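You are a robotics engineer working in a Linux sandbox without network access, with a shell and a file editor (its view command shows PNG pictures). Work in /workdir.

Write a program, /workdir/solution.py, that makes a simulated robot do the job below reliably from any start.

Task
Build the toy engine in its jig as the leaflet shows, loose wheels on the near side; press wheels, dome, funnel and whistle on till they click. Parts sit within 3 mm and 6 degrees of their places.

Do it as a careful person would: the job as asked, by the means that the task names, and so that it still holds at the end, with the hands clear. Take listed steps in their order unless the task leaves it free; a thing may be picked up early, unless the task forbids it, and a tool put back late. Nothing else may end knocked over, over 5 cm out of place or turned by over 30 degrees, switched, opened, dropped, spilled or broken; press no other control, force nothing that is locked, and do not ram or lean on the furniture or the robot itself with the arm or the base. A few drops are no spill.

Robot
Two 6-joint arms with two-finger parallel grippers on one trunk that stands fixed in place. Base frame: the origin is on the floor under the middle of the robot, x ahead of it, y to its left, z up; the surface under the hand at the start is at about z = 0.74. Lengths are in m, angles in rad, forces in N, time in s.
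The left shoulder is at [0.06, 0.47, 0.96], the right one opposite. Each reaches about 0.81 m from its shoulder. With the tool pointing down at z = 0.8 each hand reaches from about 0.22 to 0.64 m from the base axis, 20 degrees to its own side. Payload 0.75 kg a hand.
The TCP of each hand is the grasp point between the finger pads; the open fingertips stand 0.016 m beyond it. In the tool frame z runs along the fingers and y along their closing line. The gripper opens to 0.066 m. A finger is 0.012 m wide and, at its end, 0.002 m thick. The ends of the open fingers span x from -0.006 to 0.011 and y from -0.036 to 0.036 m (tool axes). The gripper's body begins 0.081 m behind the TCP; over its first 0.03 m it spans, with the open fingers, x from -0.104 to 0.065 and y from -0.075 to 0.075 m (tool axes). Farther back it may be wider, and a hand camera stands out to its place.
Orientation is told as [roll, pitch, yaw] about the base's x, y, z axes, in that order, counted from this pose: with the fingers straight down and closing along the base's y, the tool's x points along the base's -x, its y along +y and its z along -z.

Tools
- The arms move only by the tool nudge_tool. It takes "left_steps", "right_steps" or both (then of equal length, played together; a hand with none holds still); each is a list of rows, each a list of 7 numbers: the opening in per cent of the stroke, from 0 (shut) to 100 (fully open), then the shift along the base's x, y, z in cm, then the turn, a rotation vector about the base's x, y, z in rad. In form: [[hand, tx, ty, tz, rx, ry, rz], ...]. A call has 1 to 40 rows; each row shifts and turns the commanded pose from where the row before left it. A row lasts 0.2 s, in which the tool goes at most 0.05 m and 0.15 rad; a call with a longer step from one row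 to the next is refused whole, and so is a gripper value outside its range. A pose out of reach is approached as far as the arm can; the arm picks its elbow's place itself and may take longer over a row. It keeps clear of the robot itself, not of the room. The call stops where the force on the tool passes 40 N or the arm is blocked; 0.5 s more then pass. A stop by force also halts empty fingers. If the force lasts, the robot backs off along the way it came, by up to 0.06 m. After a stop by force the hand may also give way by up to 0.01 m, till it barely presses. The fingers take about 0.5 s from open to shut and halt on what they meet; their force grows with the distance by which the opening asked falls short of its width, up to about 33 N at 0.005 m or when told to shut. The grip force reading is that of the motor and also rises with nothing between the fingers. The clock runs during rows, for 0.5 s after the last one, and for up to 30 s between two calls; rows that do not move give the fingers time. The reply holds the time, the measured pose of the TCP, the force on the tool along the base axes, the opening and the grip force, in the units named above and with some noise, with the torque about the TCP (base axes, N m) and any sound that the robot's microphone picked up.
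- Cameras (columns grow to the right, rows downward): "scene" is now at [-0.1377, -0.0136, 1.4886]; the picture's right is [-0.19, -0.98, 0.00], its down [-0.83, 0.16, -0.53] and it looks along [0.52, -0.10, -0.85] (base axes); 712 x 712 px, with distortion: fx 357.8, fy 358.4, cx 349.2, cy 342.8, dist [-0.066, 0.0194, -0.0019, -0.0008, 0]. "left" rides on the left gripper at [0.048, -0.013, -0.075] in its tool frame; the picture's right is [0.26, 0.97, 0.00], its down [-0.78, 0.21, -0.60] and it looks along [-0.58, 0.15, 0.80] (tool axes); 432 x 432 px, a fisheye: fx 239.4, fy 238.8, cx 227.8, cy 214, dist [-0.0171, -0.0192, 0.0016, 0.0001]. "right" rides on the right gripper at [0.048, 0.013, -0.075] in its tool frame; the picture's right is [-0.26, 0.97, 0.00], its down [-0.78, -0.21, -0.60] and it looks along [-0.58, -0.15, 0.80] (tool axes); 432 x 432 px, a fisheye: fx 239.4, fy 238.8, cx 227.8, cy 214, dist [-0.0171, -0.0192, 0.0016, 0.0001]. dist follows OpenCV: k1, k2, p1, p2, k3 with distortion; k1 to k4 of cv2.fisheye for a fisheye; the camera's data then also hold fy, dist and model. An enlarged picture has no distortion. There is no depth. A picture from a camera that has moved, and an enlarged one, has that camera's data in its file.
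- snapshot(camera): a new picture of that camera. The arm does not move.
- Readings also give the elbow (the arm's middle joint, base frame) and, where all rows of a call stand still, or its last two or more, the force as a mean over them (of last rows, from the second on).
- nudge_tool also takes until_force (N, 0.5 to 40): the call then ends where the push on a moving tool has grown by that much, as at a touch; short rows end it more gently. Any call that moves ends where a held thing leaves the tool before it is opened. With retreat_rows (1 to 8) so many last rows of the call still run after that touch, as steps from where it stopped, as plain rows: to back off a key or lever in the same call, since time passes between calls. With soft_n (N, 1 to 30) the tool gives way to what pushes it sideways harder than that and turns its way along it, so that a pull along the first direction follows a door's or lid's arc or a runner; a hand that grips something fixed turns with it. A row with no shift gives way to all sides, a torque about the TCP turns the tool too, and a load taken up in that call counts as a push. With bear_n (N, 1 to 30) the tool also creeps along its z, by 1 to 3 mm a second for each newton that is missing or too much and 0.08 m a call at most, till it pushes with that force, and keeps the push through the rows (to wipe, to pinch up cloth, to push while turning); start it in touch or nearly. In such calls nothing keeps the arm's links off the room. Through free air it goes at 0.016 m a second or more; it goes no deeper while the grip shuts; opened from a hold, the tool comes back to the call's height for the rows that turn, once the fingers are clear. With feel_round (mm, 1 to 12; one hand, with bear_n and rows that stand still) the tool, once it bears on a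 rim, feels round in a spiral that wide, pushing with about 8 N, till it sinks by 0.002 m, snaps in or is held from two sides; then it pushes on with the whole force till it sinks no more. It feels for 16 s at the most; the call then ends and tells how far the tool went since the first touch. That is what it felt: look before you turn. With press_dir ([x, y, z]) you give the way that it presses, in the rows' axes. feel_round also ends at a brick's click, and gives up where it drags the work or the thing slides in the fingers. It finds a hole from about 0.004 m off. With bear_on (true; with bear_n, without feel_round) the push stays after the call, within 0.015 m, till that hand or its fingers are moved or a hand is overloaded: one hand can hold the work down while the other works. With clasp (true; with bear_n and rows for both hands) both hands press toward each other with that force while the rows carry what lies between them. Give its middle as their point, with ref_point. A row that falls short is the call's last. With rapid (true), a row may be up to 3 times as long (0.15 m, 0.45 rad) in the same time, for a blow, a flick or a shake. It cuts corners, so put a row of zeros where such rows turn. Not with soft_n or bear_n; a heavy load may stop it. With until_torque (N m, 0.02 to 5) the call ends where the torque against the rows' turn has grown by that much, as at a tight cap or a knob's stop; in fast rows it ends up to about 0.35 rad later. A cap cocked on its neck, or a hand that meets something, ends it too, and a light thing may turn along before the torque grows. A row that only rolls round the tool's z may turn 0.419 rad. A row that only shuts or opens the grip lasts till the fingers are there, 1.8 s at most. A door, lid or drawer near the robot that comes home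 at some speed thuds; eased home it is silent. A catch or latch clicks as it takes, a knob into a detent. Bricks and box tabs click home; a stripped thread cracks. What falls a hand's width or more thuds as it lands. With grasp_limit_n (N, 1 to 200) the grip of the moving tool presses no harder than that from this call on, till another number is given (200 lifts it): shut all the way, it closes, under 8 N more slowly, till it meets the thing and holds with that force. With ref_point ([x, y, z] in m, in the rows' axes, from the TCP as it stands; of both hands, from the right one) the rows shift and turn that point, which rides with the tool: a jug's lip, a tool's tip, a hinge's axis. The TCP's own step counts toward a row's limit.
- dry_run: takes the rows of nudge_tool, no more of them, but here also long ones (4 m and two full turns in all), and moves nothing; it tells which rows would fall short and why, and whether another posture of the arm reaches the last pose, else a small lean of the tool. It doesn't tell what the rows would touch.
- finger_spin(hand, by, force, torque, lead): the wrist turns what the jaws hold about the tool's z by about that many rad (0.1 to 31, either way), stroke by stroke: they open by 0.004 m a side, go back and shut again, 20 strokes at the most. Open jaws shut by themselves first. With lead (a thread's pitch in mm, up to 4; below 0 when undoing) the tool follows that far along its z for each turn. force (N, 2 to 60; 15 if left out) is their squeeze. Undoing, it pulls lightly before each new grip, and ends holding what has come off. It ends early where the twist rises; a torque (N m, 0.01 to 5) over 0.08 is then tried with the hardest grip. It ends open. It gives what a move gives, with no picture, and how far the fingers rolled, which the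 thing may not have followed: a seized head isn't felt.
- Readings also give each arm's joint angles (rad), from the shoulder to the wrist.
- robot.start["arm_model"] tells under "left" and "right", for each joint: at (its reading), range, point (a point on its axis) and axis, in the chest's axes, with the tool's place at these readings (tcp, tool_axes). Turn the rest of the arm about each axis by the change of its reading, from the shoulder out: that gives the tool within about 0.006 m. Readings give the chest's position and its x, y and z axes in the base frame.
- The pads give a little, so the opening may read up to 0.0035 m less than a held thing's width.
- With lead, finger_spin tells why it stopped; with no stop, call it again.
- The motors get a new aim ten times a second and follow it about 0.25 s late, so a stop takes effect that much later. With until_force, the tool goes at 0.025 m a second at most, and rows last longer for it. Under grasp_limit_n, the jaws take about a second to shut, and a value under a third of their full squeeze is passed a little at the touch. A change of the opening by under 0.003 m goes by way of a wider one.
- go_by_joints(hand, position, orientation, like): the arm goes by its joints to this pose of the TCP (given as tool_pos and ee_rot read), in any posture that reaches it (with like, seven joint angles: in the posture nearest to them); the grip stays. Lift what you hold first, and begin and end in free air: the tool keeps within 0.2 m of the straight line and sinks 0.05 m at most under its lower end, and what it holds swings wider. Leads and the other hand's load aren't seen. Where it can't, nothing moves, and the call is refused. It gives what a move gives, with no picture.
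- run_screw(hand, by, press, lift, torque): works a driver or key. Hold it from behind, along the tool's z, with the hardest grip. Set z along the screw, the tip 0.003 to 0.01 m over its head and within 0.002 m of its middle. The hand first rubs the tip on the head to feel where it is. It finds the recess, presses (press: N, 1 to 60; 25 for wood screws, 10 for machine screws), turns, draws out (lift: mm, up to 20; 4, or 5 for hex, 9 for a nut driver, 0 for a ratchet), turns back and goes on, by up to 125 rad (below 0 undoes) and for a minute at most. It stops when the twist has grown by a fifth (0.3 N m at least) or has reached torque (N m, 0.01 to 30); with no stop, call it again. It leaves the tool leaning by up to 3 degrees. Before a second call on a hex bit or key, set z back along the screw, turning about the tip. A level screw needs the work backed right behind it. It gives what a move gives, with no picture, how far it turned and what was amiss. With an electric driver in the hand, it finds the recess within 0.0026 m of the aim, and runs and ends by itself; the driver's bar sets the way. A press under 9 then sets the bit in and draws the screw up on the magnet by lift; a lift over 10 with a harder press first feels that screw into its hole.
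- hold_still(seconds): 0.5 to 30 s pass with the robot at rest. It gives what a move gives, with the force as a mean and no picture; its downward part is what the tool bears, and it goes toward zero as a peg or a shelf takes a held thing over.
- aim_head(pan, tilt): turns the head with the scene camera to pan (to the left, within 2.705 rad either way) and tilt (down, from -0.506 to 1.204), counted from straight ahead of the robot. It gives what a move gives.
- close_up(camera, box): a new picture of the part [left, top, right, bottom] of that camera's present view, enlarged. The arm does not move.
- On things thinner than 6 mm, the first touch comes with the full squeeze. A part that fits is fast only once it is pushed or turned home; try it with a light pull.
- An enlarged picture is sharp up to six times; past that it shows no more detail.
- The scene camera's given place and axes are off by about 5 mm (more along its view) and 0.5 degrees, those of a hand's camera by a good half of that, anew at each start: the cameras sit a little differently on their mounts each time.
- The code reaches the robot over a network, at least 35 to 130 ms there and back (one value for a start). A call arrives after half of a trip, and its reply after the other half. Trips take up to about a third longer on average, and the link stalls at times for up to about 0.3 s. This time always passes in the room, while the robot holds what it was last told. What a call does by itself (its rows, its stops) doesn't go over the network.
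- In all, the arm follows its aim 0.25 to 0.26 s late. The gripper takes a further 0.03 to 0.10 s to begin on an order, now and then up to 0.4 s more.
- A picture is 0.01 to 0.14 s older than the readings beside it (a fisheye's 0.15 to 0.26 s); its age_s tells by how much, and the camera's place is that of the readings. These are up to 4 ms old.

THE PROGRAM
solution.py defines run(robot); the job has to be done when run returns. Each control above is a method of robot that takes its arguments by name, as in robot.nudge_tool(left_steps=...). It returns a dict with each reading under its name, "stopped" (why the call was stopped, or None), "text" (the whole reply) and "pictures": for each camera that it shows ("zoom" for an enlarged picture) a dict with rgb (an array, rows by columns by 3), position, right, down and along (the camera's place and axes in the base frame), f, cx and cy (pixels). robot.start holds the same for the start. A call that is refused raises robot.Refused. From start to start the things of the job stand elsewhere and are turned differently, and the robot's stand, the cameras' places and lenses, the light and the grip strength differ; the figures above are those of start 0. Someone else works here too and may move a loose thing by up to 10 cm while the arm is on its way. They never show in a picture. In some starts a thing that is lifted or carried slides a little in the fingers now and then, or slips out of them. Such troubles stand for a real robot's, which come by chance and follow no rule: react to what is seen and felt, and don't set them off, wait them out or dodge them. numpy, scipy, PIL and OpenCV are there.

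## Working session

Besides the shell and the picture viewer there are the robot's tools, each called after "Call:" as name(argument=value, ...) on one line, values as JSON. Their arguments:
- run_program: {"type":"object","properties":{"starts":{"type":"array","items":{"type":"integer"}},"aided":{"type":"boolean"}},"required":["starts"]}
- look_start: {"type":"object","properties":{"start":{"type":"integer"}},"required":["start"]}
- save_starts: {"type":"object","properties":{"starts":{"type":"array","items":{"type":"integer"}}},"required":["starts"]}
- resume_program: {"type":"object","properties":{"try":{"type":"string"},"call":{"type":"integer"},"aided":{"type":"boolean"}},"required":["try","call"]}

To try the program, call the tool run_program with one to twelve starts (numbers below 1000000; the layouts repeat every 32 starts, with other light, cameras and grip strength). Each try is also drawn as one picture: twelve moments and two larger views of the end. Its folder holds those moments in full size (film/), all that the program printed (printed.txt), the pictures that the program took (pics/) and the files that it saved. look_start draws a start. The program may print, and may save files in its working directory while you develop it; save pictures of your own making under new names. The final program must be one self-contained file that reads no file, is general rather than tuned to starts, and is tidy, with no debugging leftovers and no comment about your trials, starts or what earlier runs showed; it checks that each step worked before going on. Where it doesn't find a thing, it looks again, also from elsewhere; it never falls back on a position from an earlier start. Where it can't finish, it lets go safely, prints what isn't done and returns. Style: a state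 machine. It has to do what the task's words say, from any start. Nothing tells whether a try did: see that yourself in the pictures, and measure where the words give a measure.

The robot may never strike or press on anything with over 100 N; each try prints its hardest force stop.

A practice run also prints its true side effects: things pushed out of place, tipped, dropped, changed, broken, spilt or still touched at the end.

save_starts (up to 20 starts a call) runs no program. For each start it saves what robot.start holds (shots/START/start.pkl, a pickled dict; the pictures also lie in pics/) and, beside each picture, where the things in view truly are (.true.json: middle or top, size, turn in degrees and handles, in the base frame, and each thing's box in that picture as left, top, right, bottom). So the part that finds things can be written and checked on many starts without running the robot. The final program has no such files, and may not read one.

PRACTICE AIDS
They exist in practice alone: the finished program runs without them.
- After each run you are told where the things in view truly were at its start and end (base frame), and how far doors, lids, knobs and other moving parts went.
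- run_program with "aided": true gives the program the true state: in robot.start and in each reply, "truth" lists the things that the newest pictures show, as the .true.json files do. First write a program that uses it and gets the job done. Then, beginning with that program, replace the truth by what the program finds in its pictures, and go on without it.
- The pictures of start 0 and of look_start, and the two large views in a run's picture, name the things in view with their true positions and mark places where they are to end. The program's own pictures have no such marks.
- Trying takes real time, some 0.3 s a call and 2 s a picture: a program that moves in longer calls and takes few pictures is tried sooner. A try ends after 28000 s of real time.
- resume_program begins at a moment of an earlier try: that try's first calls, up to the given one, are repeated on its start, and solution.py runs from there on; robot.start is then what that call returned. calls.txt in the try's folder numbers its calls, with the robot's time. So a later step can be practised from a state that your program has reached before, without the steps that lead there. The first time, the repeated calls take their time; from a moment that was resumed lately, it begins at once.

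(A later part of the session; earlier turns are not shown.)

```bash
cd /workdir; cat src/a_math.py src/b_shape.py src/c_parts.py
```

```text
"""Builds the wooden toy engine in its jig, in the order of the leaflet.

The head camera finds the jig and the parts. Every grasp and every fitting is then steered by the
camera on the hand, which matches the outlines of the jig, the parts and its own fingers.
Lengths are in metres unless a table says millimetres; poses are 4 x 4 matrices.
"""
import contextlib
import functools
import itertools
from collections import Counter

import cv2
import numpy as np
from scipy.spatial import ConvexHull, cKDTree
from scipy.spatial.distance import cdist

MM = 1e-3
DEG = np.pi / 180
X, Y, Z = np.eye(3)
HANDS = ("left", "right")


# ----------------------------------------------------------------------------- poses

def unit(v):
    v = np.asarray(v, float)
    return v / np.maximum(np.linalg.norm(v, axis=-1, keepdims=True), 1e-12)


def rot(vector):
    return cv2.Rodrigues(np.asarray(vector, float))[0]


def rotvec(matrix):
    sine = 0.5 * np.array([matrix[2, 1] - matrix[1, 2], matrix[0, 2] - matrix[2, 0], matrix[1, 0] - matrix[0, 1]])
    angle = np.arctan2(np.linalg.norm(sine), 0.5 * (np.trace(matrix) - 1))
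    if angle > 3.1:
        return cv2.Rodrigues(np.ascontiguousarray(matrix))[0].ravel()
    return unit(sine) * angle


def turn_between(a, b):
    """The shortest rotation vector that takes direction a to direction b."""
    axis = np.cross(a, b)
    return unit(axis) * np.arctan2(np.linalg.norm(axis), np.dot(a, b))


def pose(position=(0, 0, 0), rotation=None):
    out = np.eye(4)
    out[:3, 3] = position
    if rotation is not None:
        out[:3, :3] = rotation
    return out


def inv(p):
    return pose(-p[:3, :3].T @ p[:3, 3], p[:3, :3].T)


def apply(p, points):
    return np.asarray(points) @ p[:3, :3].T + p[:3, 3]


def shifted(p, shift):
    return pose(p[:3, 3] + shift, p[:3, :3])


def motion(step, pivot):
    """The rigid motion that turns by step[3:] about the pivot and then shifts by step[:3]."""
    turn = rot(step[3:])
    return pose(pivot - turn @ pivot + step[:3], turn)


def difference(a, b):
    """The shift and rotation vector that lead from pose b to pose a."""
    return np.r_[a[:3, 3] - b[:3, 3], rotvec(a[:3, :3] @ b[:3, :3].T)]


def stepped(p, step):
    return motion(step, p[:3, 3]) @ p


def norm(v):
    return float(np.linalg.norm(v))


def first(options):
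    return next(filter(None, options), None)


# ----------------------------------------------------------------------------- shapes

SMOOTH, RIDGE, VALLEY = range(3)


class Shape:
    """Edges for matching with a picture, and convex solids for hiding and for collisions.

    The building methods take millimetres."""

    def __init__(self):
        self.ends, self.normals, self.kinds = np.zeros((0, 2, 3)), np.zeros((0, 2, 3)), np.zeros(0, int)
        self.solids, self.corners, self.clouds = [], [], []

    def mesh(self, vertices, faces):
        vertices = np.asarray(vertices, float) * MM
        sides, rows = {}, []
        for face in faces:
            loop = vertices[face]
            normal = np.cross(loop - loop[0], np.roll(loop, -1, 0) - loop[0]).sum(0)
            if norm(normal) > 1e-12:
                for a, b in zip(face, face[1:] + face[:1]):
                    sides[a, b] = unit(normal)
        for (a, b), left in sides.items():
            right = sides.get((b, a))
            if a < b and right is not None and left @ right < 0.9999:
                convex = np.cross(left, right) @ (vertices[b] - vertices[a]) > 0
                if left @ right < 0.9:
                    rows.append((a, b, left, right, RIDGE if convex else VALLEY))
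                elif convex:
                    rows.append((a, b, left, right, SMOOTH))
        self.ends = np.r_[self.ends, [vertices[[r[0], r[1]]] for r in rows]]
        self.normals = np.r_[self.normals, [r[2:4] for r in rows]]
        self.kinds = np.r_[self.kinds, [r[4] for r in rows]]
        return self

    def solid(self, points):
        points = np.asarray(points, float).reshape(-1, 3) * MM
        hull = ConvexHull(points)
        self.solids.append(np.unique(hull.equations.round(6), axis=0))
        self.corners.append(points[hull.vertices])
        spacing = max(4 * MM, np.ptp(points, axis=0).max() / 25)
        cloud = np.concatenate([points[hull.vertices]] + [np.linspace(a, b, int(norm(b - a) / spacing) + 2) for face in points[hull.simplices]
                                                          for a, b in itertools.combinations(face, 2)])
        self.clouds.append(np.r_[cloud[np.unique((cloud / spacing).round(), axis=0, return_index=True)[1]], points[hull.vertices]])
        return self

    def box(self, x, y, z):
        return self.solid(list(itertools.product(x, y, z)))

    def keep_edges(self, kept):
        self.ends, self.normals, self.kinds = self.ends[kept], self.normals[kept], self.kinds[kept]

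    def loft(self, rings, solid=True):
        """Joins rings of points, each counter-clockwise as seen from the last one."""
        n = len(rings[0])
        faces = [list(range(n))[::-1], [(len(rings) - 1) * n + i for i in range(n)]]
        for k, i in itertools.product(range(len(rings) - 1), range(n)):
            faces.append([k * n + i, k * n + (i + 1) % n, (k + 1) * n + (i + 1) % n, (k + 1) * n + i])
        self.mesh(np.concatenate(rings), faces)
        return self.solid(rings) if solid else self

    def slab(self, x, y, z, corner=0.0, bevel=0.0):
        """A box over the given ranges, with cut upright corners and bevelled top and bottom edges."""
        def ring(height, inset):
            (x0, x1), (y0, y1) = (x[0] + inset, x[1] - inset), (y[0] + inset, y[1] - inset)
            c = corner - 0.586 * inset
            if corner == 0:
                return np.array([(x0, y0, height), (x1, y0, height), (x1, y1, height), (x0, y1, height)])
            return np.array([(a, b, height) for a, b in ((x0 + c, y0), (x1 - c, y0), (x1, y0 + c), (x1, y1 - c),
                                                         (x1 - c, y1), (x0 + c, y1), (x0, y1 - c), (x0, y0 + c))])
        levels = [(z[0], bevel), (z[0] + bevel, 0), (z[1] - bevel, 0), (z[1], bevel)] if bevel else zip(z, (0, 0))
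        return self.loft([ring(*level) for level in levels])

    def prism(self, outline, x, solid=True):
        """An outline in (y, z), counter-clockwise, drawn out over a range of x."""
        return self.loft([np.array([(end, a, b) for a, b in outline]) for end in x], solid)

    def lathe(self, profile, at=(0, 0), pieces=None):
        """A profile of (radius, z) from the bottom up; pieces are the index ranges of its convex parts."""
        self.loft([circle(radius, height, at, 36) for radius, height in profile], solid=False)
        for first, last in pieces or [(0, len(profile) - 1)]:
            self.solid([circle(radius, height, at, 16) for radius, height in profile[first:last + 1]])
        return self

    def mark(self, loop, normal):
        """A closed line on a flat face: the rim of a hole or of a painted spot."""
        loop = np.asarray(loop, float) * MM
        self.ends = np.r_[self.ends, np.stack([loop, np.roll(loop, -1, 0)], 1)]
        self.normals = np.r_[self.normals, np.tile(normal, (len(loop), 2, 1))]
        self.kinds = np.r_[self.kinds, [RIDGE] * len(loop)]
        return self

    def holes(self, radius, places, bottom, top):
        for at in places:
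            self.mark(circle(radius, top, at), Z).mark(circle(radius, bottom, at), -Z)
        return self


def circle(radius, height, at=(0, 0), count=24):
    angles = np.arange(count) * 2 * np.pi / count
    return np.c_[at[0] + radius * np.cos(angles), at[1] + radius * np.sin(angles), np.full(count, height)]


class Body:
    """A shape at a pose. What shows within the margin about it is not relied on."""

    def __init__(self, shape, place, colour=None, margin=0.0):
        self.shape, self.pose, self.colour, self.margin = shape, place, colour, margin

    def hides(self, eye, points, skin=0.25 * MM):
        """Which of the points the body hides from the eye."""
        back = inv(self.pose)
        eye, points = apply(back, eye), apply(back, points)
        rays = points - eye
        directions, hidden = unit(rays), np.zeros(len(points), bool)
        for planes, corners in zip(self.shape.solids, self.shape.corners):
            centre = corners.mean(0)
            miss = np.linalg.norm(np.cross(directions, centre - eye), axis=1)
            near = np.flatnonzero(~hidden & (miss < np.linalg.norm(corners - centre, axis=1).max()))
            if len(near):
                height = planes[:, :3] @ eye + planes[:, 3] + skin
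                slope = rays[near] @ planes[:, :3].T
                crossing = -height / np.where(np.abs(slope) < 1e-12, 1e-12, slope)
                enter = np.where(slope < 0, crossing, 0).max(1)
                leave = np.where(slope >= 0, crossing, 1).min(1)
                hidden[near] = np.maximum(enter, 0) < np.minimum(leave, 1)
        return hidden


class Cluster:
    """The solids of some bodies with points on their edges, for measuring distances."""

    def __init__(self, bodies):
        self.planes = [planes @ inv(body.pose) for body in bodies for planes in body.shape.solids]
        self.clouds = [apply(body.pose, cloud) for body in bodies for cloud in body.shape.clouds]
        self.corners = np.concatenate([apply(body.pose, corners) for body in bodies for corners in body.shape.corners])
        self.centres = np.array([(cloud.min(0) + cloud.max(0)) / 2 for cloud in self.clouds])
        self.radii = np.array([np.linalg.norm(cloud - centre, axis=1).max() for cloud, centre in zip(self.clouds, self.centres)])

    def outside(self, solid, points):
        """How far each point lies outside one of the solids, at the least."""
        return (self.planes[solid][:, :3] @ points.T + self.planes[solid][:, 3:]).max(0)

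    def distances(self, points):
        return np.min([self.outside(solid, points) for solid in range(len(self.planes))], axis=0)

    def clearance(self, other, place, limit):
        """The distance, up to the limit, to another cluster that is put at a pose."""
        centres, back = apply(place, other.centres), inv(place)
        gaps = cdist(self.centres, centres) - self.radii[:, None] - other.radii
        for mine in np.flatnonzero(gaps.min(1) < limit):
            near = np.flatnonzero((gaps[mine] < limit) & (self.outside(mine, centres) - other.radii < limit))
            if len(near):
                own = apply(back, self.clouds[mine])
                limit = min([limit, self.outside(mine, apply(place, np.concatenate([other.clouds[k] for k in near]))).min()]
                            + [other.outside(k, own).min() for k in near])
        return limit


# ----------------------------------------------------------------------------- the engine's parts

TABLE = 0.74
SLOTS = (52, 0, -52)
AXLE_HEIGHT = 33


def jig_shape():
    """The jig with the chassis in it. The engine runs along y, with the tall peg at the plus end."""
    outline = [(-119, 22), (119, 22), (119, 38), (102, 38), (102, 58)]
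    for y in SLOTS:
        outline += [(y + 8, 58), (y + 8, 39), (y + 5.5, 39), (y + 5.5, 28),
                    (y - 5.5, 28), (y - 5.5, 39), (y - 8, 39), (y - 8, 58)]
    shape = Shape().prism(outline + [(-102, 58), (-102, 38), (-119, 38)], (-20, 20), solid=False)
    shape.slab((-20, 20), (-119, 119), (0, 22)).box((-20, 20), (-119, 119), (22, 28))
    for lower, upper in (((-119, -57.5), (-102, -60)), ((-46.5, -5.5), (-44, -8)),
                         ((5.5, 46.5), (8, 44)), ((57.5, 119), (60, 102))):
        shape.box((-20, 20), lower, (27, 38)).box((-20, 20), upper, (37, 58))
    for y, top in ((78, 154), (26, 97.6), (-26, 122.2), (-78, 122.2)):
        shape.lathe([(5, 57), (5, top - 2.2), (3.5, top)], (0, y))
    for end in (1, -1):
        shape.lathe([(3.9, 37), (3.9, 51), (2.6, 53)], (0, end * 110.5))
        shape.slab((-30.1, 30.1), sorted((end * 120, end * 150)), (0, 31)).mark(circle(2.9, 31.3, (0, end * 135.3)), Z)
        for side in (1, -1):
            shape.slab(sorted((side * 21, side * 30.1)), sorted((end * 95, end * 119)), (0, 31))
    return shape


def drum_shape(length, holes):
    """A lying cylinder, flat at the top and the bottom."""
    angles = np.linspace(-1, 1, 9) * np.arcsin(22 / 25)
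    side = 25 * np.c_[np.cos(angles), np.sin(angles)]
    return Shape().prism(np.r_[side, -side] + (0, 22), (-length / 2, length / 2)).holes(5.5, holes, 0, 44)


def cab_shape():
    shape = Shape().slab((-26, 26), (-26, 26), (0, 66), corner=2).holes(5.5, [(0, 0)], 0, 66)
    window = circle(11.2, 26, (0, 46.5))[:, [2, 0, 1]]
    for quarter in range(4):
        turn = rot(Z * quarter * np.pi / 2)
        shape.mark(window @ turn.T, turn @ X)
    return shape


def wheel_shape():
    return Shape().lathe([(20, 0), (22, 2), (22, 10), (20, 12)])


WHEEL_FACE = Shape().holes(9.5, [(0, 0)], 0, 12).holes(5.2, [(0, 0)], 0, 12)


class Grip:
    """Where the pads can close on a part, in mm: on a point that the fingertips pass by depth.

    A band of two heights in place of the point's z lets the fingertips go down to the band's far end."""

    def __init__(self, point, closing, width, depth, cost=0.0):
        self.across, self.band = np.array(point[:2]) * MM, np.atleast_1d(point[2]) * MM
        self.closing, self.width, self.depth, self.cost = closing, width * MM, depth * MM, cost

    def point(self, lean):
        below = self.depth * abs(np.cos(lean)) + 5.5 * MM * abs(np.sin(lean))
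        if len(self.band) == 1 or abs(np.cos(lean)) < 0.3:
            return np.r_[self.across, self.band.mean()]
        return np.r_[self.across, self.band[0] + below if np.cos(lean) > 0 else self.band[1] - below]


class Kind:
    """A kind of part, as it stands upright on the origin.

    turns: in how many turns about z it looks the same (0 for round parts); flips: whether also upside down.
    sides: the directions that can point down once it has fallen over; props: more of them if it leans on something."""

    def __init__(self, name, pieces, turns, flips, grips, sides, props=()):
        self.name, self.pieces, self.round, self.flips, self.grips = name, pieces, turns == 0, flips, grips
        self.colour = pieces[0][1]
        self.corners = np.concatenate([corners for shape, _ in pieces for corners in shape.corners])
        self.height = self.corners[:, 2].max()
        self.middle = Z * self.height / 2
        self.turns = turns or 24
        self.symmetries = np.array([pose(rotation=rot(Z * 2 * np.pi * k / self.turns)) for k in range(self.turns)])
        if flips:
            self.symmetries = np.r_[self.symmetries, self.symmetries @ pose(Z * self.height, rot(X * np.pi))]
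        self.lies = [self.resting(pose(rotation=rot(turn_between(unit(side + 1e-6 * X), -Z)))) for side in (-Z, *sides, *props)]
        self.rests = self.lies[:1 + len(sides)]

    def resting(self, place):
        """The same turn, with the middle above the origin and the lowest point on it."""
        return shifted(place, -np.r_[apply(place, self.middle)[:2], apply(place, self.corners)[:, 2].min()])

    def bodies(self, place):
        return [Body(shape, place, colour) for shape, colour in self.pieces]


AXLE = Kind("axle", [(wheel_shape(), "red"),
                     (Shape().lathe([(5, 11), (5, 54), (4, 54.01), (4, 65), (3, 66)], pieces=[(0, 1), (2, 4)]), "wood")],
            0, False, [Grip((0, 0, 65), Y, 8, 4), Grip((0, 0, 40), Y, 10, 5)], [X + 0.32 * Z], [X - 0.3 * Z, X - Z, X - 2.5 * Z])
WHEEL = Kind("wheel", [(wheel_shape().holes(9.5, [(0, 0)], 0, 12).holes(5, [(0, 0)], 0, 12), "red")],
             0, False, [Grip((0, 0, (2.5, 9.5)), Y, 44, 4)], [X], [X - 0.6 * Z, X - 2.5 * Z])
KEEPER = Kind("keeper", [(Shape().slab((-7.4, 7.4), (-19.8, 19.8), (0, 18.8), corner=0.6, bevel=0.6), "walnut")], 2, True,
              [Grip((0, 0, (11, 19)), Y, 39.6, 2), Grip((0, 0, 10), Y, 39.6, 3), Grip((0, 0, 10), X, 14.8, 3)]
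              + [Grip((0, y, (11, 19)), X, 14.8, 2, abs(y) / 40) for y in (0, 12, -12)], [X, Y])
BEAM = Kind("buffer beam", [(Shape().slab((-8, 8), (-29, 29), (0, 19.6), corner=1.5).holes(4.4, [(0, 0)], 0, 19.6), "yellow")], 2, True,
            [Grip((0, 0, 10), Y, 58, 3)] + [Grip((0, y, 10), X, 16, 2, abs(y) / 25) for y in (0, 26, -26)], [X, Y])
PLATE = Kind("footplate", [(Shape().slab((-120, 120), (-29, 29), (0, 10), corner=3)
                            .holes(5.5, [(x, 0) for x in (-78, -26, 26, 78)], 0, 10), "walnut")], 2, True,
             [Grip((x, 0, (2, 8)), Y, 58, 3, (x / 40) ** 2) for x in (0, 20, -20, 40, -40, 65, -65, 95, -95)], [Y])
BOILER = Kind("boiler", [(drum_shape(102, [(-26, 0), (26, 0)]), "green")], 2, True,
              [Grip((x, 0, 22), Y, 50, 8, (x / 45) ** 2) for x in (0, 20, -20, 38, -38)], [X, Y])
SMOKEBOX = Kind("smokebox", [(drum_shape(52, [(0, 0)]), "black")], 2, True, [Grip((0, 0, 22), Y, 50, 8), Grip((0, 0, 26), X, 52, 3)], [X, Y])
CAB = Kind("cab", [(cab_shape(), "blue")], 4, False, [Grip((0, 0, z), Y, 52, 3) for z in (33, 52)], [X, Z])
ROOF = Kind("roof", [(Shape().lathe([(29, 0), (29, 6), (12, 10)]).holes(5.5, [(0, 0)], 0, 10), "white")],
            0, False, [Grip((0, 0, (1.6, 7)), Y, 58, 3)], [X, Z])
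WHISTLE = Kind("whistle", [(Shape().lathe([(9.8, 0), (9.8, 13), (5, 15), (5, 19), (7.5, 21), (7.5, 22), (3, 27)],
                                          pieces=[(0, 2), (3, 6)]), "red")],
               0, False, [Grip((0, 0, (2.5, 12)), Y, 19.6, 4)], [X])
DOME = Kind("dome", [(Shape().lathe([(14, 0), (14, 12), (13.2, 15.5), (11.6, 18.7), (9.2, 21.4), (5, 23.4), (1, 24)]), "yellow")],
            0, False, [Grip((0, 0, (2.5, 13)), Y, 28, 4)], [X, Z])
FUNNEL = Kind("funnel", [(Shape().lathe([(11.5, 0), (11.2, 11), (10, 24), (16.8, 38), (16.8, 42)], pieces=[(0, 2), (2, 4)]), "black")],
              0, False, [Grip((0, 0, 39), Y, 33.6, 5), Grip((0, 0, (3, 14)), Y, 23, 4)], [X - 0.14 * Z, Z])
CAPS = (DOME, FUNNEL, WHISTLE)


class Step:
    """One part's place in the jig's frame, in mm, with its turn in quarters.

    catches: how far from that place it meets a peg or a rim on its way in. It keeps aside
    by so much on that way, and it is let go short of its place."""

    def __init__(self, kind, position, turn, catches, aside=0 * X, short=0):
        self.kind, self.place, self.aside = kind, pose(np.array(position) * MM, rot(turn * np.pi / 2)), aside * MM
        self.catches, self.short, self.entry = np.array(catches) * MM, short * MM, -X if kind is WHEEL else Z
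        self.y = self.place[1, 3]

    def __str__(self):
        return f"the {self.kind.name} at {self.y / MM:+.0f} mm"


STEPS = ([Step(AXLE, (32, y, AXLE_HEIGHT), -Y, [47, 11], aside=2.5 * X) for y in SLOTS]
         + [Step(WHEEL, (-22, y, AXLE_HEIGHT), -Y, [12]) for y in sorted(SLOTS, key=abs)]
         + [Step(KEEPER, (0, y, 39), Z, [19], short=9.5) for y in SLOTS]
         + [Step(BEAM, (0, y, 38), Z, [20, 15], aside=0.8 * np.sign(y) * Y) for y in (110.5, -110.5)]
         + [Step(PLATE, (0, 0, 58), Z, [96, 64.2, 39.6]), Step(BOILER, (0, 0, 68), Z, [54.2, 29.6]),
            Step(SMOKEBOX, (0, -78, 68), Z, [54.2, 44]), Step(CAB, (0, 78, 68), Z, [86, 44]), Step(ROOF, (0, 78, 134), Z, [20]),
            Step(DOME, (0, -26, 112), Z, [10.2]), Step(FUNNEL, (0, -78, 112), Z, [10.2]), Step(WHISTLE, (0, 78, 144), Z, [10])])


def last_step(kind):
    return [step for step in STEPS if step.kind is kind][-1]


JIG = jig_shape()
LEAFLET = Shape().loft([np.array([(lean, -210, z), (back, -210, z), (back, 210, z), (lean, 210, z)])
                        for lean, back, z in ((0, 170, 0), (160, 170, 255))])
APRON = Shape().box((-160, 60), (-110, 110), (0, 30))
STAND = Shape().box((-400, 185), (-700, 700), (740, 840))


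# ----------------------------------------------------------------------------- the hand's shape

FULL_GAP = 0.066
PAD_MIDDLE, FINGERTIP = 3.4 * MM, 15.5 * MM
PADS = np.array([PAD_MIDDLE, 0, FINGERTIP])


def finger_shape(side):
    """One finger, with the end of its pad at y = 0. The pads lean together toward the tips."""
    levels = [(-74, -22, 18, 8, 31), (-50, -27, 29, 6.5, 30), (-30, -18.7, 17.4, 4.84, 22.2), (15.5, -1.6, 8.5, 0, 1.45)]
    rings = [np.array([(x0, side * y0, z), (x1, side * y0, z), (x1, side * y1, z), (x0, side * y1, z)])[::side]
             for z, x0, x1, y0, y1 in levels]
    shape = Shape().loft(rings[2:])
    shape.keep_edges(shape.ends[:, :, 2].max(1) > 0)
    return shape.solid(rings[1:3]).solid(rings[:2])


def palm_shape():
    """The rail, the two camera housings and the wrist."""
    shape = Shape().box((-24, 22), (-75, 75), (-103, -73)).box((20, 66), (-25, 25), (-94, -72))
    shape.solid([(x, y, z) for y in (-23, 23) for x, z in ((-20, -100), (-63, -112), (-103, -95), (-113, -118), (-74, -138), (-20, -138))])
    return shape.box((-24, 24), (-34, 34), (-230, -100))


FINGERS = {side: finger_shape(side) for side in (1, -1)}
PALM = palm_shape()


def finger_bodies(tool, gap):
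    return [Body(shape, tool @ pose(Y * side * gap / 2), "black", margin=0.9 * MM) for side, shape in FINGERS.items()]
```

```bash
cd /workdir; cat src/d_vision.py
```

```text
# ----------------------------------------------------------------------------- pictures

# The colours of each material from shade to glare, in a picture whose mat has the colour MAT.
MAT = np.array([100.0, 110.0, 106.0])
PALETTE = {
    "mat": [(46, 52, 48), (62, 70, 65), (82, 90, 86), (94, 107, 106), (110, 117, 112), (111, 126, 126), (132, 146, 144)],
    "wood": [(84, 62, 36), (120, 94, 60), (131, 114, 86), (173, 143, 108), (165, 150, 122), (206, 193, 167), (235, 225, 205)],
    "walnut": [(28, 16, 6), (46, 26, 5), (86, 55, 28), (95, 67, 46), (104, 80, 66), (139, 125, 124), (185, 182, 188)],
    "red": [(60, 10, 3), (96, 18, 5), (173, 52, 36), (163, 67, 59), (170, 100, 96), (168, 122, 124)],
    "yellow": [(80, 62, 4), (133, 108, 3), (198, 166, 27), (206, 176, 66), (179, 161, 86)],
    "green": [(6, 36, 10), (14, 59, 15), (30, 90, 42), (66, 130, 83), (114, 162, 136)],
    "blue": [(2, 26, 64), (16, 52, 93), (43, 99, 176), (102, 139, 202), (74, 96, 125)],
    "white": [(156, 164, 170), (175, 195, 207), (210, 213, 218), (235, 244, 251)],
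    "black": [(6, 9, 10), (16, 14, 9), (21, 18, 25), (41, 37, 41), (49, 48, 55), (83, 87, 97), (120, 124, 138)],
}
COLOURS = list(PALETTE)


def tone(rgb):
    """Colour coordinates in which shade counts for little."""
    total = rgb.sum(-1) + 45
    return np.stack([(rgb[..., 0] - rgb[..., 1]) / total, (rgb[..., 1] - rgb[..., 2]) / total,
                     0.075 * np.log(total)], -1).astype(np.float32)


def colour_table():
    """The chance of each material for every colour on a grid of 64 levels a channel. Walnut in glare looks white."""
    levels = np.arange(64) ** 2 / 11.0
    colours = np.stack(np.meshgrid(levels, levels, levels, indexing="ij"), -1).reshape(-1, 3)
    gaps = np.stack([cKDTree(tone(np.concatenate([np.linspace(a, b, 12) for a, b in zip(ramp, ramp[1:])]))).query(tone(colours))[0]
                     for ramp in PALETTE.values()])
    weights = np.exp((gaps.min(0) - gaps) / (0.004 + 1.0 / (colours.sum(1) + 45)))
    chances, glaring = weights / weights.sum(0), np.ix_([COLOURS.index("walnut"), COLOURS.index("white")], colours.sum(1) > 520)
    chances[glaring] = chances[glaring].sum(0)
    return chances.astype(np.float32)


COLOUR_TABLE = colour_table()


class View:
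    """A picture with its lens and the pose at which its camera is believed to be."""

    def __init__(self, picture):
        left, _, right = np.linalg.svd(np.c_[picture["right"], picture["down"], picture["along"]])
        self.pose = self.given = pose(picture["position"], left @ right)
        self.image = cv2.GaussianBlur(np.asarray(picture["rgb"], np.float32), (0, 0), 0.7)
        self.size = np.array(self.image.shape[1::-1])
        self.focal = np.array([picture["f"], picture.get("fy", picture["f"])])
        self.centre = np.array([picture["cx"], picture["cy"]])
        self.fisheye = picture.get("model") == "fisheye"
        self.dist = np.asarray(picture.get("dist", np.zeros(5)), float)
        self.mat, self.codes, self.chances, self.fingers = MAT, None, {}, []

    def ride(self, arm):
        """Takes the camera's pose, and the fingers in front of it, from an arm."""
        self.pose, self.fingers = arm.calibration.camera(arm.hand, arm.q)[0], finger_bodies(arm.tool, arm.gap)

    @property
    def eye(self):
        return self.pose[:3, 3]

    def project(self, points):
        x, y, z = np.moveaxis((np.asarray(points) - self.eye) @ self.pose[:3, :3], -1, 0)
        k = self.dist
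        if self.fisheye:
            across = np.maximum(np.hypot(x, y), 1e-9)
            angle = np.arctan2(across, z)
            scale = angle * np.polyval([k[3], k[2], k[1], k[0], 1], np.minimum(angle, 1.5) ** 2) / across
            return np.stack([x * scale, y * scale], -1) * self.focal + self.centre
        a, b = x / np.maximum(z, 1e-3), y / np.maximum(z, 1e-3)
        r2 = a * a + b * b
        scale = 1 + k[0] * r2 + k[1] * r2 * r2
        return np.stack([a * scale + 2 * k[2] * a * b + k[3] * (r2 + 2 * a * a),
                         b * scale + k[2] * (r2 + 2 * b * b) + 2 * k[3] * a * b], -1) * self.focal + self.centre

    def shows(self, pixels, margin=4):
        inside = ((pixels > margin) & (pixels < self.size - 1 - margin)).all(-1)
        if self.fisheye:
            inside &= np.linalg.norm(pixels - self.centre, axis=-1) < 0.93 * self.focal[0]
        return inside

    def balance(self, points, guess=None):
        """Takes the colour of the mat from points that mostly lie on it: the commonest one there, or what is like a guess."""
        pixels = self.project(points)
        colours = sample(self.image, pixels[self.shows(pixels)])
        colours = colours[colours.sum(1) > 90]
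        if len(colours) > 30:
            tones, every = tone(colours) * (1, 1, 0.35), len(colours) // 300 + 1
            guess = colours[(cdist(tones[::every], tones) < 0.012).sum(1).argmax() * every] if guess is None else guess
            colours = colours[np.linalg.norm(tones - tone(guess) * (1, 1, 0.35), axis=1) < 0.025]
        self.mat = np.median(colours, 0) if len(colours) > 30 else MAT if guess is None else guess
        self.codes, self.chances = None, {}

    def chance(self, colour, blur=0.0):
        """For each pixel, the chance that it shows this material."""
        if self.codes is None:
            levels = np.sqrt(self.image * (11 * MAT / self.mat).astype(np.float32)).round().clip(0, 63).astype(np.int32)
            self.codes = (levels[..., 0] * 64 + levels[..., 1]) * 64 + levels[..., 2]
        if (colour, blur) not in self.chances:
            self.chances[colour, blur] = (cv2.GaussianBlur(self.chance(colour), (0, 0), blur) if blur
                                          else COLOUR_TABLE[COLOURS.index(colour)][self.codes])
        return self.chances[colour, blur]


def sample(image, pixels):
    """Reads an image between its pixels."""
    count = int(np.prod(pixels.shape[:-1]))
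    flat = np.zeros((-(-max(count, 1) // 1024) * 1024, 2), np.float32)
    flat[:count] = pixels.reshape(-1, 2)
    values = cv2.remap(image, flat.reshape(-1, 1024, 2), None, cv2.INTER_LINEAR, borderMode=cv2.BORDER_REPLICATE)
    return values.reshape((-1,) + image.shape[2:])[:count].reshape(pixels.shape[:-1] + image.shape[2:])


class Outline:
    """The points on the edges of some bodies that a view should show."""

    def __init__(self, view, bodies, hiders, moved, spacing=4.0):
        self.view = view
        eye = apply(inv(moved), view.eye)
        points, tangents, outward, rim, colours = (np.concatenate(column) for column in
                                                   zip(*(self.trace(body, eye, moved, spacing) for body in bodies)))
        keep = view.shows(view.project(apply(moved, points)))
        for body in bodies:
            keep[keep] = ~body.hides(eye, points[keep])
        for body in hiders:
            keep[keep] = ~body.hides(view.eye, apply(moved, points[keep]), skin=0.1 * MM - body.margin)
        points, tangents, outward, rim, colours = (column[keep] for column in (points, tangents, outward, rim, colours))
        beside = points + outward * (2.5 / view.focal[0]) * np.linalg.norm(points - eye, axis=1, keepdims=True)
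        beyond = eye + unit(beside - eye) * 1.5
        for body, start, ends in [(b, eye, beyond) for b in bodies] + [(b, view.eye, apply(moved, beyond)) for b in hiders]:
            alike = rim & (colours == COLOURS.index(body.colour))
            if alike.any():
                rim[alike] = ~body.hides(start, ends[alike], skin=0)
        self.points, self.tangents, self.outward, self.rim, self.colours = points, tangents, outward, rim, colours

    def trace(self, body, eye, moved, spacing):
        """Points, directions and outward sides of the body's edges; rims are where it ends in the picture."""
        shape, turn = body.shape, body.pose[:3, :3]
        sight = apply(inv(body.pose), eye) - shape.ends.mean(1)
        facing = np.einsum("ekj,ej->ek", shape.normals, sight) > 0
        rim = (facing[:, 0] != facing[:, 1]) & (shape.kinds != VALLEY)
        edges = np.flatnonzero(rim | (facing.all(1) & (shape.kinds != SMOOTH)))
        ends = apply(body.pose, shape.ends[edges])
        lengths = np.linalg.norm(np.diff(self.view.project(apply(moved, ends)), axis=1)[:, 0], axis=1)
        total = np.r_[0, np.cumsum(np.minimum(lengths, 600))]
        marks = np.arange(spacing / 2, total[-1], spacing)
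        which = np.searchsorted(total, marks) - 1
        share = ((marks - total[which]) / np.diff(total)[which])[:, None]
        points = ends[which, 0] * (1 - share) + ends[which, 1] * share
        tangents = unit(ends[which, 1] - ends[which, 0])
        outward = unit(np.cross(tangents, eye - points))
        outward *= np.where((outward * (shape.normals[edges[which]].sum(1) @ turn.T)).sum(1) < 0, -1, 1)[:, None]
        return points, tangents, outward, rim[edges[which]], np.full(len(points), COLOURS.index(body.colour))

    def linearise(self, moved, pivot, spread):
        """Pixels, outward normals, and how the pixels move with each column of the spread."""
        points, turn = apply(moved, self.points), moved[:3, :3]
        pixels = self.view.project(points)
        slopes = np.stack([self.view.project(points + 1e-5 * axis) - pixels for axis in (X, Y, Z)], -1) / 1e-5
        along = unit(np.einsum("nij,nj->ni", slopes, self.tangents @ turn.T))
        normals = np.c_[along[:, 1], -along[:, 0]]
        normals *= np.sign(np.einsum("ni,nij,nj->n", normals, slopes, self.outward @ turn.T))[:, None]
        speeds = spread[:3].T[None] + np.cross(spread[3:].T[None], (points - apply(moved, pivot))[:, None])
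        return pixels, normals, np.einsum("nij,nkj->nik", slopes, speeds)

    def own_colour(self, pixels, blur=0.0, among=slice(None)):
        """The chance, at some pixels for each point, of that point's own material."""
        colours, out = self.colours[among], np.zeros(pixels.shape[:-1], np.float32)
        for colour in np.unique(colours):
            out[colours == colour] = sample(self.view.chance(COLOURS[colour], blur), pixels[colours == colour])
        return out

    def contrast(self, pixels, normals, blur, among):
        """How well the two sides of each point differ: by its material on a rim, else by any colour."""
        inner, outer = pixels - normals * (1.5 + blur), pixels + normals * (1.5 + blur)
        if self.rim[among].all():
            return self.own_colour(inner, blur, among) - self.own_colour(outer, blur, among)
        step = np.linalg.norm(sample(self.view.image, pixels - normals * 1.2) - sample(self.view.image, pixels + normals * 1.2), axis=-1)
        return step / (step + 12)

    def edges(self, pixels, normals, reach):
        """Where edges of the picture cross each normal, and how well each suits the point."""
        steps = np.arange(-reach - 3, reach + 3.1, 0.5)
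        line = pixels[:, None] + normals[:, None] * steps[:, None]
        along = np.c_[-normals[:, 1], normals[:, 0]][:, None] * 1.5
        values = sum(sample(self.view.image, line + k * along) for k in (-1, 0, 1)) * (MAT / self.view.mat / 3)
        slope = np.linalg.norm(values[:, 6:-4] - values[:, 4:-6], axis=2)
        before, here, after = slope[:, :-2], slope[:, 1:-1], slope[:, 2:]
        peak = (here > before) & (here >= after) & (here > 2.5)
        offsets = steps[6:-6] + np.where(peak, 0.25 * (before - after) / np.minimum(before - 2 * here + after, -1e-6), 0)
        own = self.own_colour(line)
        inside, outside = np.maximum(own[:, :-12], own[:, 3:-9]), np.minimum(own[:, 12:], own[:, 9:-3])
        suits = np.where(self.rim[:, None], 0.1 + 0.9 * (0.25 + 0.75 * inside) * (1 - outside),
                         0.1 + 0.4 * np.maximum(inside, outside))
        return offsets, np.where(peak, here / (here + 8), 0) * suits


class Match:
    """The rigid motion that lays the outlines of some bodies onto what the views show.

    The columns of spread are the likely motions about the pivot, one standard deviation each.
    Rims lead the match, unless it is plain: then all edges count, as for wood in front of wood."""

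    def __init__(self, views, bodies, hiders, pivot, spread, plain=False):
        self.views, self.bodies, self.hiders, self.plain = views, bodies, hiders, plain
        self.pivot, self.spread = np.asarray(pivot, float), spread
        self.amounts = np.zeros(spread.shape[1])
        self.information = np.eye(spread.shape[1])
        self.score, self.count = 0.0, 0
        outlines = self.outlines()
        if sum(self.leading(outline).sum() for outline in outlines) >= 8:
            if self.search(outlines):
                outlines = self.outlines()
            self.refine(outlines, 7, (1.5, 1.2) if plain else (3.0, 2.5, 2.0, 1.5))
            self.refine(self.outlines(), 4, (1.5, 1.2, 1.0, 0.8, 0.8))

    @property
    def motion(self):
        return motion(self.spread @ self.amounts, self.pivot)

    @property
    def covariance(self):
        return self.spread @ np.linalg.inv(self.information) @ self.spread.T

    def outlines(self):
        return [Outline(view, self.bodies, self.hiders, self.motion, 2.0 if self.plain else 4.0) for view in self.views]

    def leading(self, outline):
        return outline.rim | self.plain

    def search(self, outlines):
        """Tries many motions against the blurred colours, narrowing in on the best."""
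        random, size = np.random.default_rng(0), len(self.amounts)
        doubt, searched = np.eye(size), False
        for _ in range(9):
            parts = []
            for outline in outlines:
                rims = np.flatnonzero(self.leading(outline))
                rims = rims[::len(rims) // 160 + 1]
                parts.append([outline, rims] + [column[rims] for column in outline.linearise(self.motion, self.pivot, self.spread)])
            width = np.median(np.concatenate([np.linalg.norm(part[4] @ doubt, axis=(1, 2)) for part in parts]))
            if width < (0.8 if self.plain else 2.0):
                break
            blur = float(2 ** np.clip(np.floor(np.log2(width / 3)), 0, 3))
            tries = random.standard_normal((900, size)) @ doubt.T * 1.2
            merit = -0.004 * ((self.amounts + tries) ** 2).sum(1)
            for outline, rims, pixels, normals, speeds in parts:
                contrast = outline.contrast(pixels[:, None] + np.einsum("nik,tk->nti", speeds, tries), normals[:, None], blur, rims)
                merit += contrast.sum(0) / sum(len(part[1]) for part in parts)
            best = tries[np.argsort(-merit)[:25]]
            centre = best[:8].mean(0)
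            doubt = np.linalg.cholesky((best - centre).T @ (best - centre) / len(best) + 0.04 * doubt @ doubt.T)
            self.amounts, searched = self.amounts + centre, True
        return searched

    def refine(self, outlines, reach, widths):
        """Draws the outline to the nearest suitable edges, with a narrowing tolerance in pixels."""
        rows = []
        for outline in outlines:
            pixels, normals, speeds = outline.linearise(self.motion, self.pivot, self.spread)
            rows.append((np.einsum("ni,nik->nk", normals, speeds), *outline.edges(pixels, normals, reach), self.leading(outline)))
        slopes, offsets, strengths, rim = (np.concatenate(column) for column in zip(*rows))
        if not rim.any():
            return
        start = self.amounts
        for width in widths:
            misses = offsets - (slopes @ (self.amounts - start))[:, None]
            pulls = strengths * np.exp(-0.5 * (misses / width) ** 2)
            total = pulls.sum(1)
            weights = total / (total + 0.12) * np.where(rim, 1, 0.6)
            trust = weights / (0.5 * width) ** 2 / max(1, weights.sum() / 60)
            self.information = slopes.T @ (slopes * trust[:, None]) + np.eye(len(start))
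            pull = slopes.T @ (trust * (pulls * misses).sum(1) / (total + 1e-9)) - self.amounts
            self.amounts = self.amounts + np.linalg.solve(self.information, pull)
        found = (strengths * np.exp(-0.5 * (misses / 1.2) ** 2)).max(1)
        self.score, self.count = float(np.minimum(found[rim] / 0.35, 1).mean()), int(rim.sum())


def spread_of(shift, turn):
    """Likely motions from standard deviations along and about the axes; zero rules a motion out."""
    sizes = np.r_[np.broadcast_to(shift, 3), np.broadcast_to(turn, 3)]
    return np.diag(sizes)[:, sizes > 0]
```

```bash
cd /workdir; cat src/e_arm.py
```

```text
# ----------------------------------------------------------------------------- arms

SHOULDERS = {"left": np.array([0.06, 0.47, 0.96]), "right": np.array([0.06, -0.47, 0.96])}
UPPER_ARM, CRANK, FOREARM, HAND_LENGTH = 0.30586, 0.1961, 0.2999, 0.1998
JOINT_RANGE = np.array([(-1.75, 1.75), (-1.7, 1.21), (0.2, 3.0), (-2.2, 2.2), (0.13, 2.17), (-3.0, 3.0)]).T
JOINT_SIGNS = {"left": np.array([-1, 1, 1, -1, 1, -1]), "right": np.ones(6)}
COMPLIANCE = np.array([2.9, 2.9, 2.1, 4.0, 4.0, 4.0]) * 1e-3
REVERSAL_DOUBTS = np.array([3.0, 0.7, 1.5, 5.0, 5.0, 5.0]) * 1e-3
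DOWN = np.diag([-1.0, 1.0, -1.0])
CAMERA_MOUNTS = {hand: pose((0.0481, -side * 0.0127, -0.0745), rot(Z * -side * 0.2588) @ rot(Y * -0.6395) @ rot(Z * np.pi / 2))
                 for hand, side in zip(HANDS, (1, -1))}


def about_y(angle):
    c, s = np.cos(angle), np.sin(angle)
    return np.array([[c, 0, s], [0, 1, 0], [-s, 0, c]])


def about_z(angle):
    c, s = np.cos(angle), np.sin(angle)
    return np.array([[c, -s, 0], [s, c, 0], [0, 0, 1]])


def links(hand, q):
    """The tool's pose, and a point on each joint's axis with its direction."""
    waist = about_z(q[0])
    forearm = waist @ about_y(q[1] + q[2])
    rolled = forearm @ about_z(q[3])
    tool = rolled @ about_y(q[4]) @ about_z(q[5])
    shoulder = SHOULDERS[hand]
    elbow = shoulder + waist @ about_y(q[1] + CRANK)[:, 2] * UPPER_ARM
    wrist = elbow + forearm[:, 2] * FOREARM
    return (pose(wrist + tool[:, 2] * HAND_LENGTH, tool), np.array([shoulder, shoulder, elbow, elbow, wrist, wrist]),
            np.array([Z, waist[:, 1], waist[:, 1], forearm[:, 2], rolled[:, 1], tool[:, 2]]))


def forward(hand, q):
    return links(hand, q)[0]


def inverse(hand, tools):
    """The joint angles for tool poses, with the elbow up and the wrist unflipped; NaN out of reach."""
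    x, y, z = np.moveaxis(tools[..., :3, 3] - tools[..., :3, 2] * HAND_LENGTH - SHOULDERS[hand], -1, 0)
    cosine = (x * x + y * y + z * z - UPPER_ARM ** 2 - FOREARM ** 2) / (2 * UPPER_ARM * FOREARM)
    waist, bend = np.arctan2(y, x), np.arccos(np.where(np.abs(cosine) < 1, cosine, np.nan))
    lean = np.arctan2(np.hypot(x, y), z) - np.arctan2(FOREARM * np.sin(bend), UPPER_ARM + FOREARM * cosine)
    c, s, cp, sp = np.cos(waist), np.sin(waist), np.cos(lean + bend), np.sin(lean + bend)
    forearm = np.array([[c * cp, s * cp, -sp], [-s, c, 0 * c], [c * sp, s * sp, cp]])
    m = np.einsum("ij...,...jk->ik...", forearm, tools[..., :3, :3])
    return np.stack([waist, lean - CRANK, bend + CRANK, np.arctan2(m[1, 2], m[0, 2]),
                     np.arccos(m[2, 2].clip(-1, 1)), np.arctan2(m[2, 1], -m[2, 0])], -1)


def jacobian(hand, q, point=(0, 0, 0)):
    """How a point of the tool shifts and turns with each joint."""
    tool, points, axes = links(hand, q)
    return np.c_[np.cross(axes, apply(tool, point) - points), axes].T


def sag_and_friction(hand, q):
    """How far each joint hangs past its aim, and how far it trails its aim when it turns."""
    tool, points, axes = links(hand, q)
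    centres = np.array([(points[1] + points[2]) / 2, (points[2] + points[4]) / 2, points[4] + 0.08 * tool[:3, 2]])
    weights = np.array([[0, 0, 0], [7.8, 5.9, 8.8], [0, 5.9, 8.8], [0, 0, 8.8], [0, 0, 8.8], [0, 0, 0]])
    torques = np.einsum("jm,jmk,jk->j", weights, np.cross(centres - points[:, None], -Z), axes)
    return (torques * COMPLIANCE,
            np.array([2.3, 1.2, 4.5, 2.8, 2.5, 3.5]) * 1e-3 + np.abs(torques) * (0, 1.6e-3, 0, 0, 0, 0))


class Calibration:
    """How the hands and their cameras truly lie, as learnt from pictures of the jig and the fingers.

    The world is the frame in which the jig stands where the head camera put it. The unknowns are
    the robot's place in it and, for each arm, its foot, its joints' offsets and its camera's mount."""

    DOUBTS = np.r_[0.01, 0.01, 0.001, 0.001, 0.001, 0.01,
                   np.tile(np.r_[[0.001] * 6, 0.014, 0.012, 0.014, 0.04, 0.03, 0.03, 0.002, 0.002, 0.0035, [0.004] * 3], 2)]
    NOISE = np.diag([0.25 * MM] * 3 + [0.0012] * 3) ** 2

    def __init__(self, pivot):
        self.pivot, self.sightings, self.mounts = pivot, [], []
        self.errors, self.covariance = np.zeros(len(self.DOUBTS)), np.diag(self.DOUBTS ** 2)

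    @staticmethod
    def columns(hand, group):
        first = 6 + 18 * HANDS.index(hand) + 6 * ("foot", "joints", "mount").index(group)
        return slice(first, first + 6)

    def base(self, hand):
        return motion(self.errors[:6] + self.errors[self.columns(hand, "foot")], self.pivot)

    def mount(self, hand):
        return stepped(CAMERA_MOUNTS[hand], self.errors[self.columns(hand, "mount")])

    def tool(self, hand, q):
        return self.base(hand) @ forward(hand, q + self.errors[self.columns(hand, "joints")])

    def joints(self, hand, tools):
        return inverse(hand, inv(self.base(hand)) @ tools) - self.errors[self.columns(hand, "joints")]

    def camera(self, hand, q):
        """The camera's pose, and how it shifts and turns with each unknown."""
        tool, points, axes = links(hand, q + self.errors[self.columns(hand, "joints")])
        camera, turn = tool @ self.mount(hand), tool[:3, :3]
        slopes = np.zeros((6, len(self.errors)))
        slopes[:, :6] = np.eye(6)
        slopes[:3, 3:6] = np.cross(np.eye(3), camera[:3, 3] - self.pivot).T
        slopes[:, self.columns(hand, "foot")] = slopes[:, :6]
        slopes[:, self.columns(hand, "joints")] = np.c_[np.cross(axes, camera[:3, 3] - points), axes].T
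        slopes[:, self.columns(hand, "mount")] = np.kron(np.eye(2), turn)
        return self.base(hand) @ camera, slopes

    def camera_doubt(self, hand, q):
        slopes = self.camera(hand, q)[1]
        return slopes @ self.covariance @ slopes.T + self.NOISE

    def add_sighting(self, hand, q, camera, covariance):
        self.sightings.append((hand, q, camera, np.linalg.inv(covariance + self.NOISE)))
        self.solve()

    def add_mount(self, hand, mount, covariance):
        self.mounts.append((hand, mount, np.linalg.inv(covariance + self.NOISE * 2)))
        self.solve()

    def solve(self):
        """Least squares over all that was seen; what disagrees with the rest counts for less."""
        for attempt in range(3):
            rows = []
            for hand, q, seen, trust in self.sightings:
                camera, slopes = self.camera(hand, q)
                rows.append((slopes, difference(seen, camera), trust))
            for hand, seen, trust in self.mounts:
                rows.append((np.eye(len(self.errors))[self.columns(hand, "mount")], difference(seen, self.mount(hand)), trust))
            information = np.diag(self.DOUBTS ** -2.0)
            pull = -information @ self.errors
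            for slopes, miss, trust in rows:
                extra = slopes @ self.covariance @ slopes.T
                weight = 1 / (1 + miss @ np.linalg.solve(np.linalg.inv(trust) + extra, miss) / 30)
                information = information + weight * slopes.T @ trust @ slopes
                pull = pull + weight * slopes.T @ trust @ miss
            self.errors = self.errors + np.linalg.solve(information, pull)
        self.covariance = np.linalg.inv(information)


class Trouble(Exception):
    """A step did not work."""


class Link:
    """The robot, with its latest readings and the sounds heard since they were last asked for."""

    def __init__(self, robot):
        self.robot, self.readings, self.sounds = robot, dict(robot.start), []

    def call(self, control, **arguments):
        try:
            reply = getattr(self.robot, control)(**arguments)
        except self.robot.Refused as refusal:
            raise Trouble(f"{control} was refused: {refusal}") from refusal
        self.readings.update(reply)
        self.sounds += [line for line in reply["text"].splitlines() if line.startswith("heard")]
        return reply

    def clicked(self):
        sounds, self.sounds = self.sounds, []
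        return any(word in sound for sound in sounds for word in ("snap", "click"))


def tolerance(x, y, z, turn):
    """Tolerances from millimetres along the axes and an angle about each."""
    return np.array([x * MM, y * MM, z * MM, turn, turn, turn])


class Arm:
    """Moves one hand along true poses in the world, making up for its joints' sag and friction.

    goal is where the joints are being steered to, and aim is what the motors are told for that."""

    def __init__(self, link, hand, calibration):
        self.link, self.hand, self.calibration = link, hand, calibration
        self.opening, self.sides = FULL_GAP, np.zeros(6)
        self.read()
        self.anchor()

    def read(self):
        """Takes the joints' angles from their own coarse readings and from the finer pose of the tool."""
        readings = self.link.readings
        angles = np.array(readings[self.hand + "_joint angles"])[[0, 1, 3, 4, 5, 6]] * JOINT_SIGNS[self.hand]
        roll, pitch, yaw = readings[self.hand + "_ee_rot"]
        tool = pose(readings[self.hand + "_tool_pos"], about_z(yaw) @ about_y(pitch) @ rot(X * roll) @ DOWN)
        weights = np.repeat([6.0, 0.5], 3)
        rows = np.r_[jacobian(self.hand, angles) * weights[:, None], np.eye(6)]
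        miss = np.r_[difference(tool, forward(self.hand, angles)) * weights, np.zeros(6)]
        self.q = angles + np.linalg.lstsq(rows, miss, rcond=None)[0]
        self.gap = readings[self.hand + "_finger_gap"]

    def anchor(self):
        """Infers the motors' aim from where the joints have come to rest in free air."""
        sag, friction = sag_and_friction(self.hand, self.q)
        self.goal, self.aim = self.q, self.q - sag + self.sides * friction

    @property
    def tool(self):
        return self.calibration.tool(self.hand, self.q)

    def reach(self, tools):
        """The joint angles for tool poses; NaN where they are out of range."""
        q = self.calibration.joints(self.hand, tools)
        return np.where(((q > JOINT_RANGE[0]) & (q < JOINT_RANGE[1])).all(-1, keepdims=True), q, np.nan)

    def follow(self, path, **options):
        """Goes through the joint angles of a path, a row each."""
        if not np.isfinite(path).all():
            raise Trouble(f"a pose is out of the {self.hand} arm's reach")
        rows = []
        for q in path:
            turning = ((q - self.goal) * self.sides > 0) | (np.abs(q - self.goal) > 0.001)
            self.sides, self.goal = np.where(turning, np.sign(q - self.goal), self.sides), np.where(turning, q, self.goal)
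            sag, friction = sag_and_friction(self.hand, self.goal)
            before, self.aim = self.aim, self.goal - sag + self.sides * friction
            step = difference(forward(self.hand, self.aim), forward(self.hand, before))
            rows.append([100 * float(np.clip(self.opening / FULL_GAP, 0, 1))] + (step * (100, 100, 100, 1, 1, 1)).tolist())
        for first_row in range(0, len(rows), 40):
            reply = self.link.call("nudge_tool", **{self.hand + "_steps": rows[first_row:first_row + 40]}, **options)
            self.read()
            if reply["stopped"]:
                self.sides = np.zeros(6)
                self.anchor()
                raise Trouble(f"the {self.hand} arm was stopped: {reply['stopped']}")

    def swing(self, goal):
        """Moves through free air, straight through the joints' angles, easing in and out."""
        self.anchor()
        path = np.linspace(self.q, goal, 17)
        poses = [forward(self.hand, q) for q in path]
        steps = np.array([difference(b, a) for a, b in zip(poses, poses[1:])])
        rows = np.r_[0, np.cumsum(np.linalg.norm(steps / np.repeat([0.032, 0.11], 3), axis=1))]
        marks = np.r_[0.4, np.arange(1.2, rows[-1] - 1.0, 1.0), rows[-1] - np.array([1.0, 0.4, 0.1, 0])]
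        marks = np.unique(marks.clip(min(0.1, rows[-1]), rows[-1]))
        self.follow(np.stack([np.interp(marks, rows, column) for column in path.T], 1))

    def glide(self, target, stride=0.015):
        """Takes the tool straight to a pose through free air, easing in at the end."""
        self.anchor()
        step = difference(target, self.tool)
        count = int(np.ceil(max(norm(step[:3]) / stride, norm(step[3:]) / 0.08, 1e-6)))
        shares = np.arange(1, count + 1) / count if count < 3 else np.r_[np.arange(1, count), count - 0.3, count] / count
        self.follow(self.calibration.joints(self.hand, np.array([stepped(self.tool, step * share) for share in shares])), soft_n=30)

    def shift(self, vector, stride=0.015):
        self.glide(shifted(self.tool, vector), stride)

    def miss(self, target, point):
        """How far a point of the tool has to shift, and the tool to turn, to get to the target."""
        return difference(target @ pose(point), self.tool @ pose(point))

    def steer(self, miss, point, tolerances, onward=np.zeros(3)):
        """Takes away a miss while going onward. A joint that has to turn back for the miss is used the least."""
        slopes = jacobian(self.hand, self.q, point)
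        stride, scaled, doubts = np.linalg.solve(slopes, np.r_[onward, 0, 0, 0]), slopes / tolerances[:, None], np.full(6, 0.008)
        for _ in range(2):
            step = stride + np.linalg.solve(scaled.T @ scaled + np.diag(doubts ** -2.0), scaled.T @ (miss / tolerances))
            doubts = np.where((step * self.sides < 0) & (np.abs(stride) < 0.002), REVERSAL_DOUBTS, 0.008)
        self.follow(np.linspace(self.goal, self.goal + step, 2 + int(norm(onward) / 0.005))[1:], soft_n=30)

    def lag(self, point):
        """How far a point of the tool is from where it is being steered to."""
        return self.miss(self.calibration.tool(self.hand, self.goal), point)[:3]

    def settle(self, target, tolerances, point=np.zeros(3), tries=6):
        """Corrects the tool's pose till each part of its miss is within the tolerances."""
        for _ in range(tries):
            miss = self.miss(target, point)
            excess = np.abs(miss / tolerances).max()
            if excess < 1:
                return
            if norm(self.lag(point)) > 8 * MM:
                raise Trouble(f"something holds the {self.hand} hand up")
            self.steer(miss, point, tolerances * 0.5 / max(1, excess / 2))

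    def advance(self, target, point, way, end, stride, patience, gain=0.7):
        """Goes along a way till the target is no farther than end. Tells whether nothing held the tool up.

        It steers back to the line by a share of its miss; while something slows the tool, just its goal is kept on the line.
        It gives up once the tool has fallen behind by patience, which presses with about a newton a millimetre."""
        behind, miss, lag = 0.0, self.miss(target, point), self.lag(point)
        while (left := miss[:3] @ way) > end + 0.4 * MM:
            onward, aside = min(stride, max(left - end, 1 * MM)), miss if behind < 1 * MM else np.r_[miss[:3] - lag, 0, 0, 0]
            self.steer((aside - np.r_[way * (aside[:3] @ way), 0, 0, 0]) * gain, point, tolerance(0.3, 0.3, 0.3, 0.004), way * onward)
            miss, lag = self.miss(target, point), self.lag(point)
            lost = onward - (left - miss[:3] @ way)
            behind = behind + lost if lost > 0.3 * onward else 0.0
            if behind > (patience if lag @ way > 0.7 * patience else 3 * patience) or norm(np.cross(lag, way)) > 7 * MM:
                return False
        return True

    def bear(self, force, point):
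        """Loads the joints so that a point of the tool presses with a force on what it rests against."""
        goal = self.q + COMPLIANCE * (jacobian(self.hand, self.q, point)[:3].T @ force)
        self.follow(np.linspace(self.goal, goal, 4)[1:], soft_n=30)

    def rub(self, point, stroke):
        """Slides a point of the tool to and fro while it bears on a rim. Tells whether it has sunk in."""
        level = apply(self.tool, point)[2]
        self.bear(-Z * 3.5, point)
        for side in [1] * 3 + [-1] * 6 + [1] * 7:
            self.steer(np.zeros(6), point, tolerance(1, 1, 1, 0.01), stroke * side)
            if apply(self.tool, point)[2] < level - 1.3 * MM:
                self.relax()
                return True
        return False

    def relax(self):
        self.bear(np.zeros(3), np.zeros(3))

    def set_gap(self, opening, grip=200):
        self.opening = opening
        self.follow([self.goal] * 4, grasp_limit_n=grip)
```

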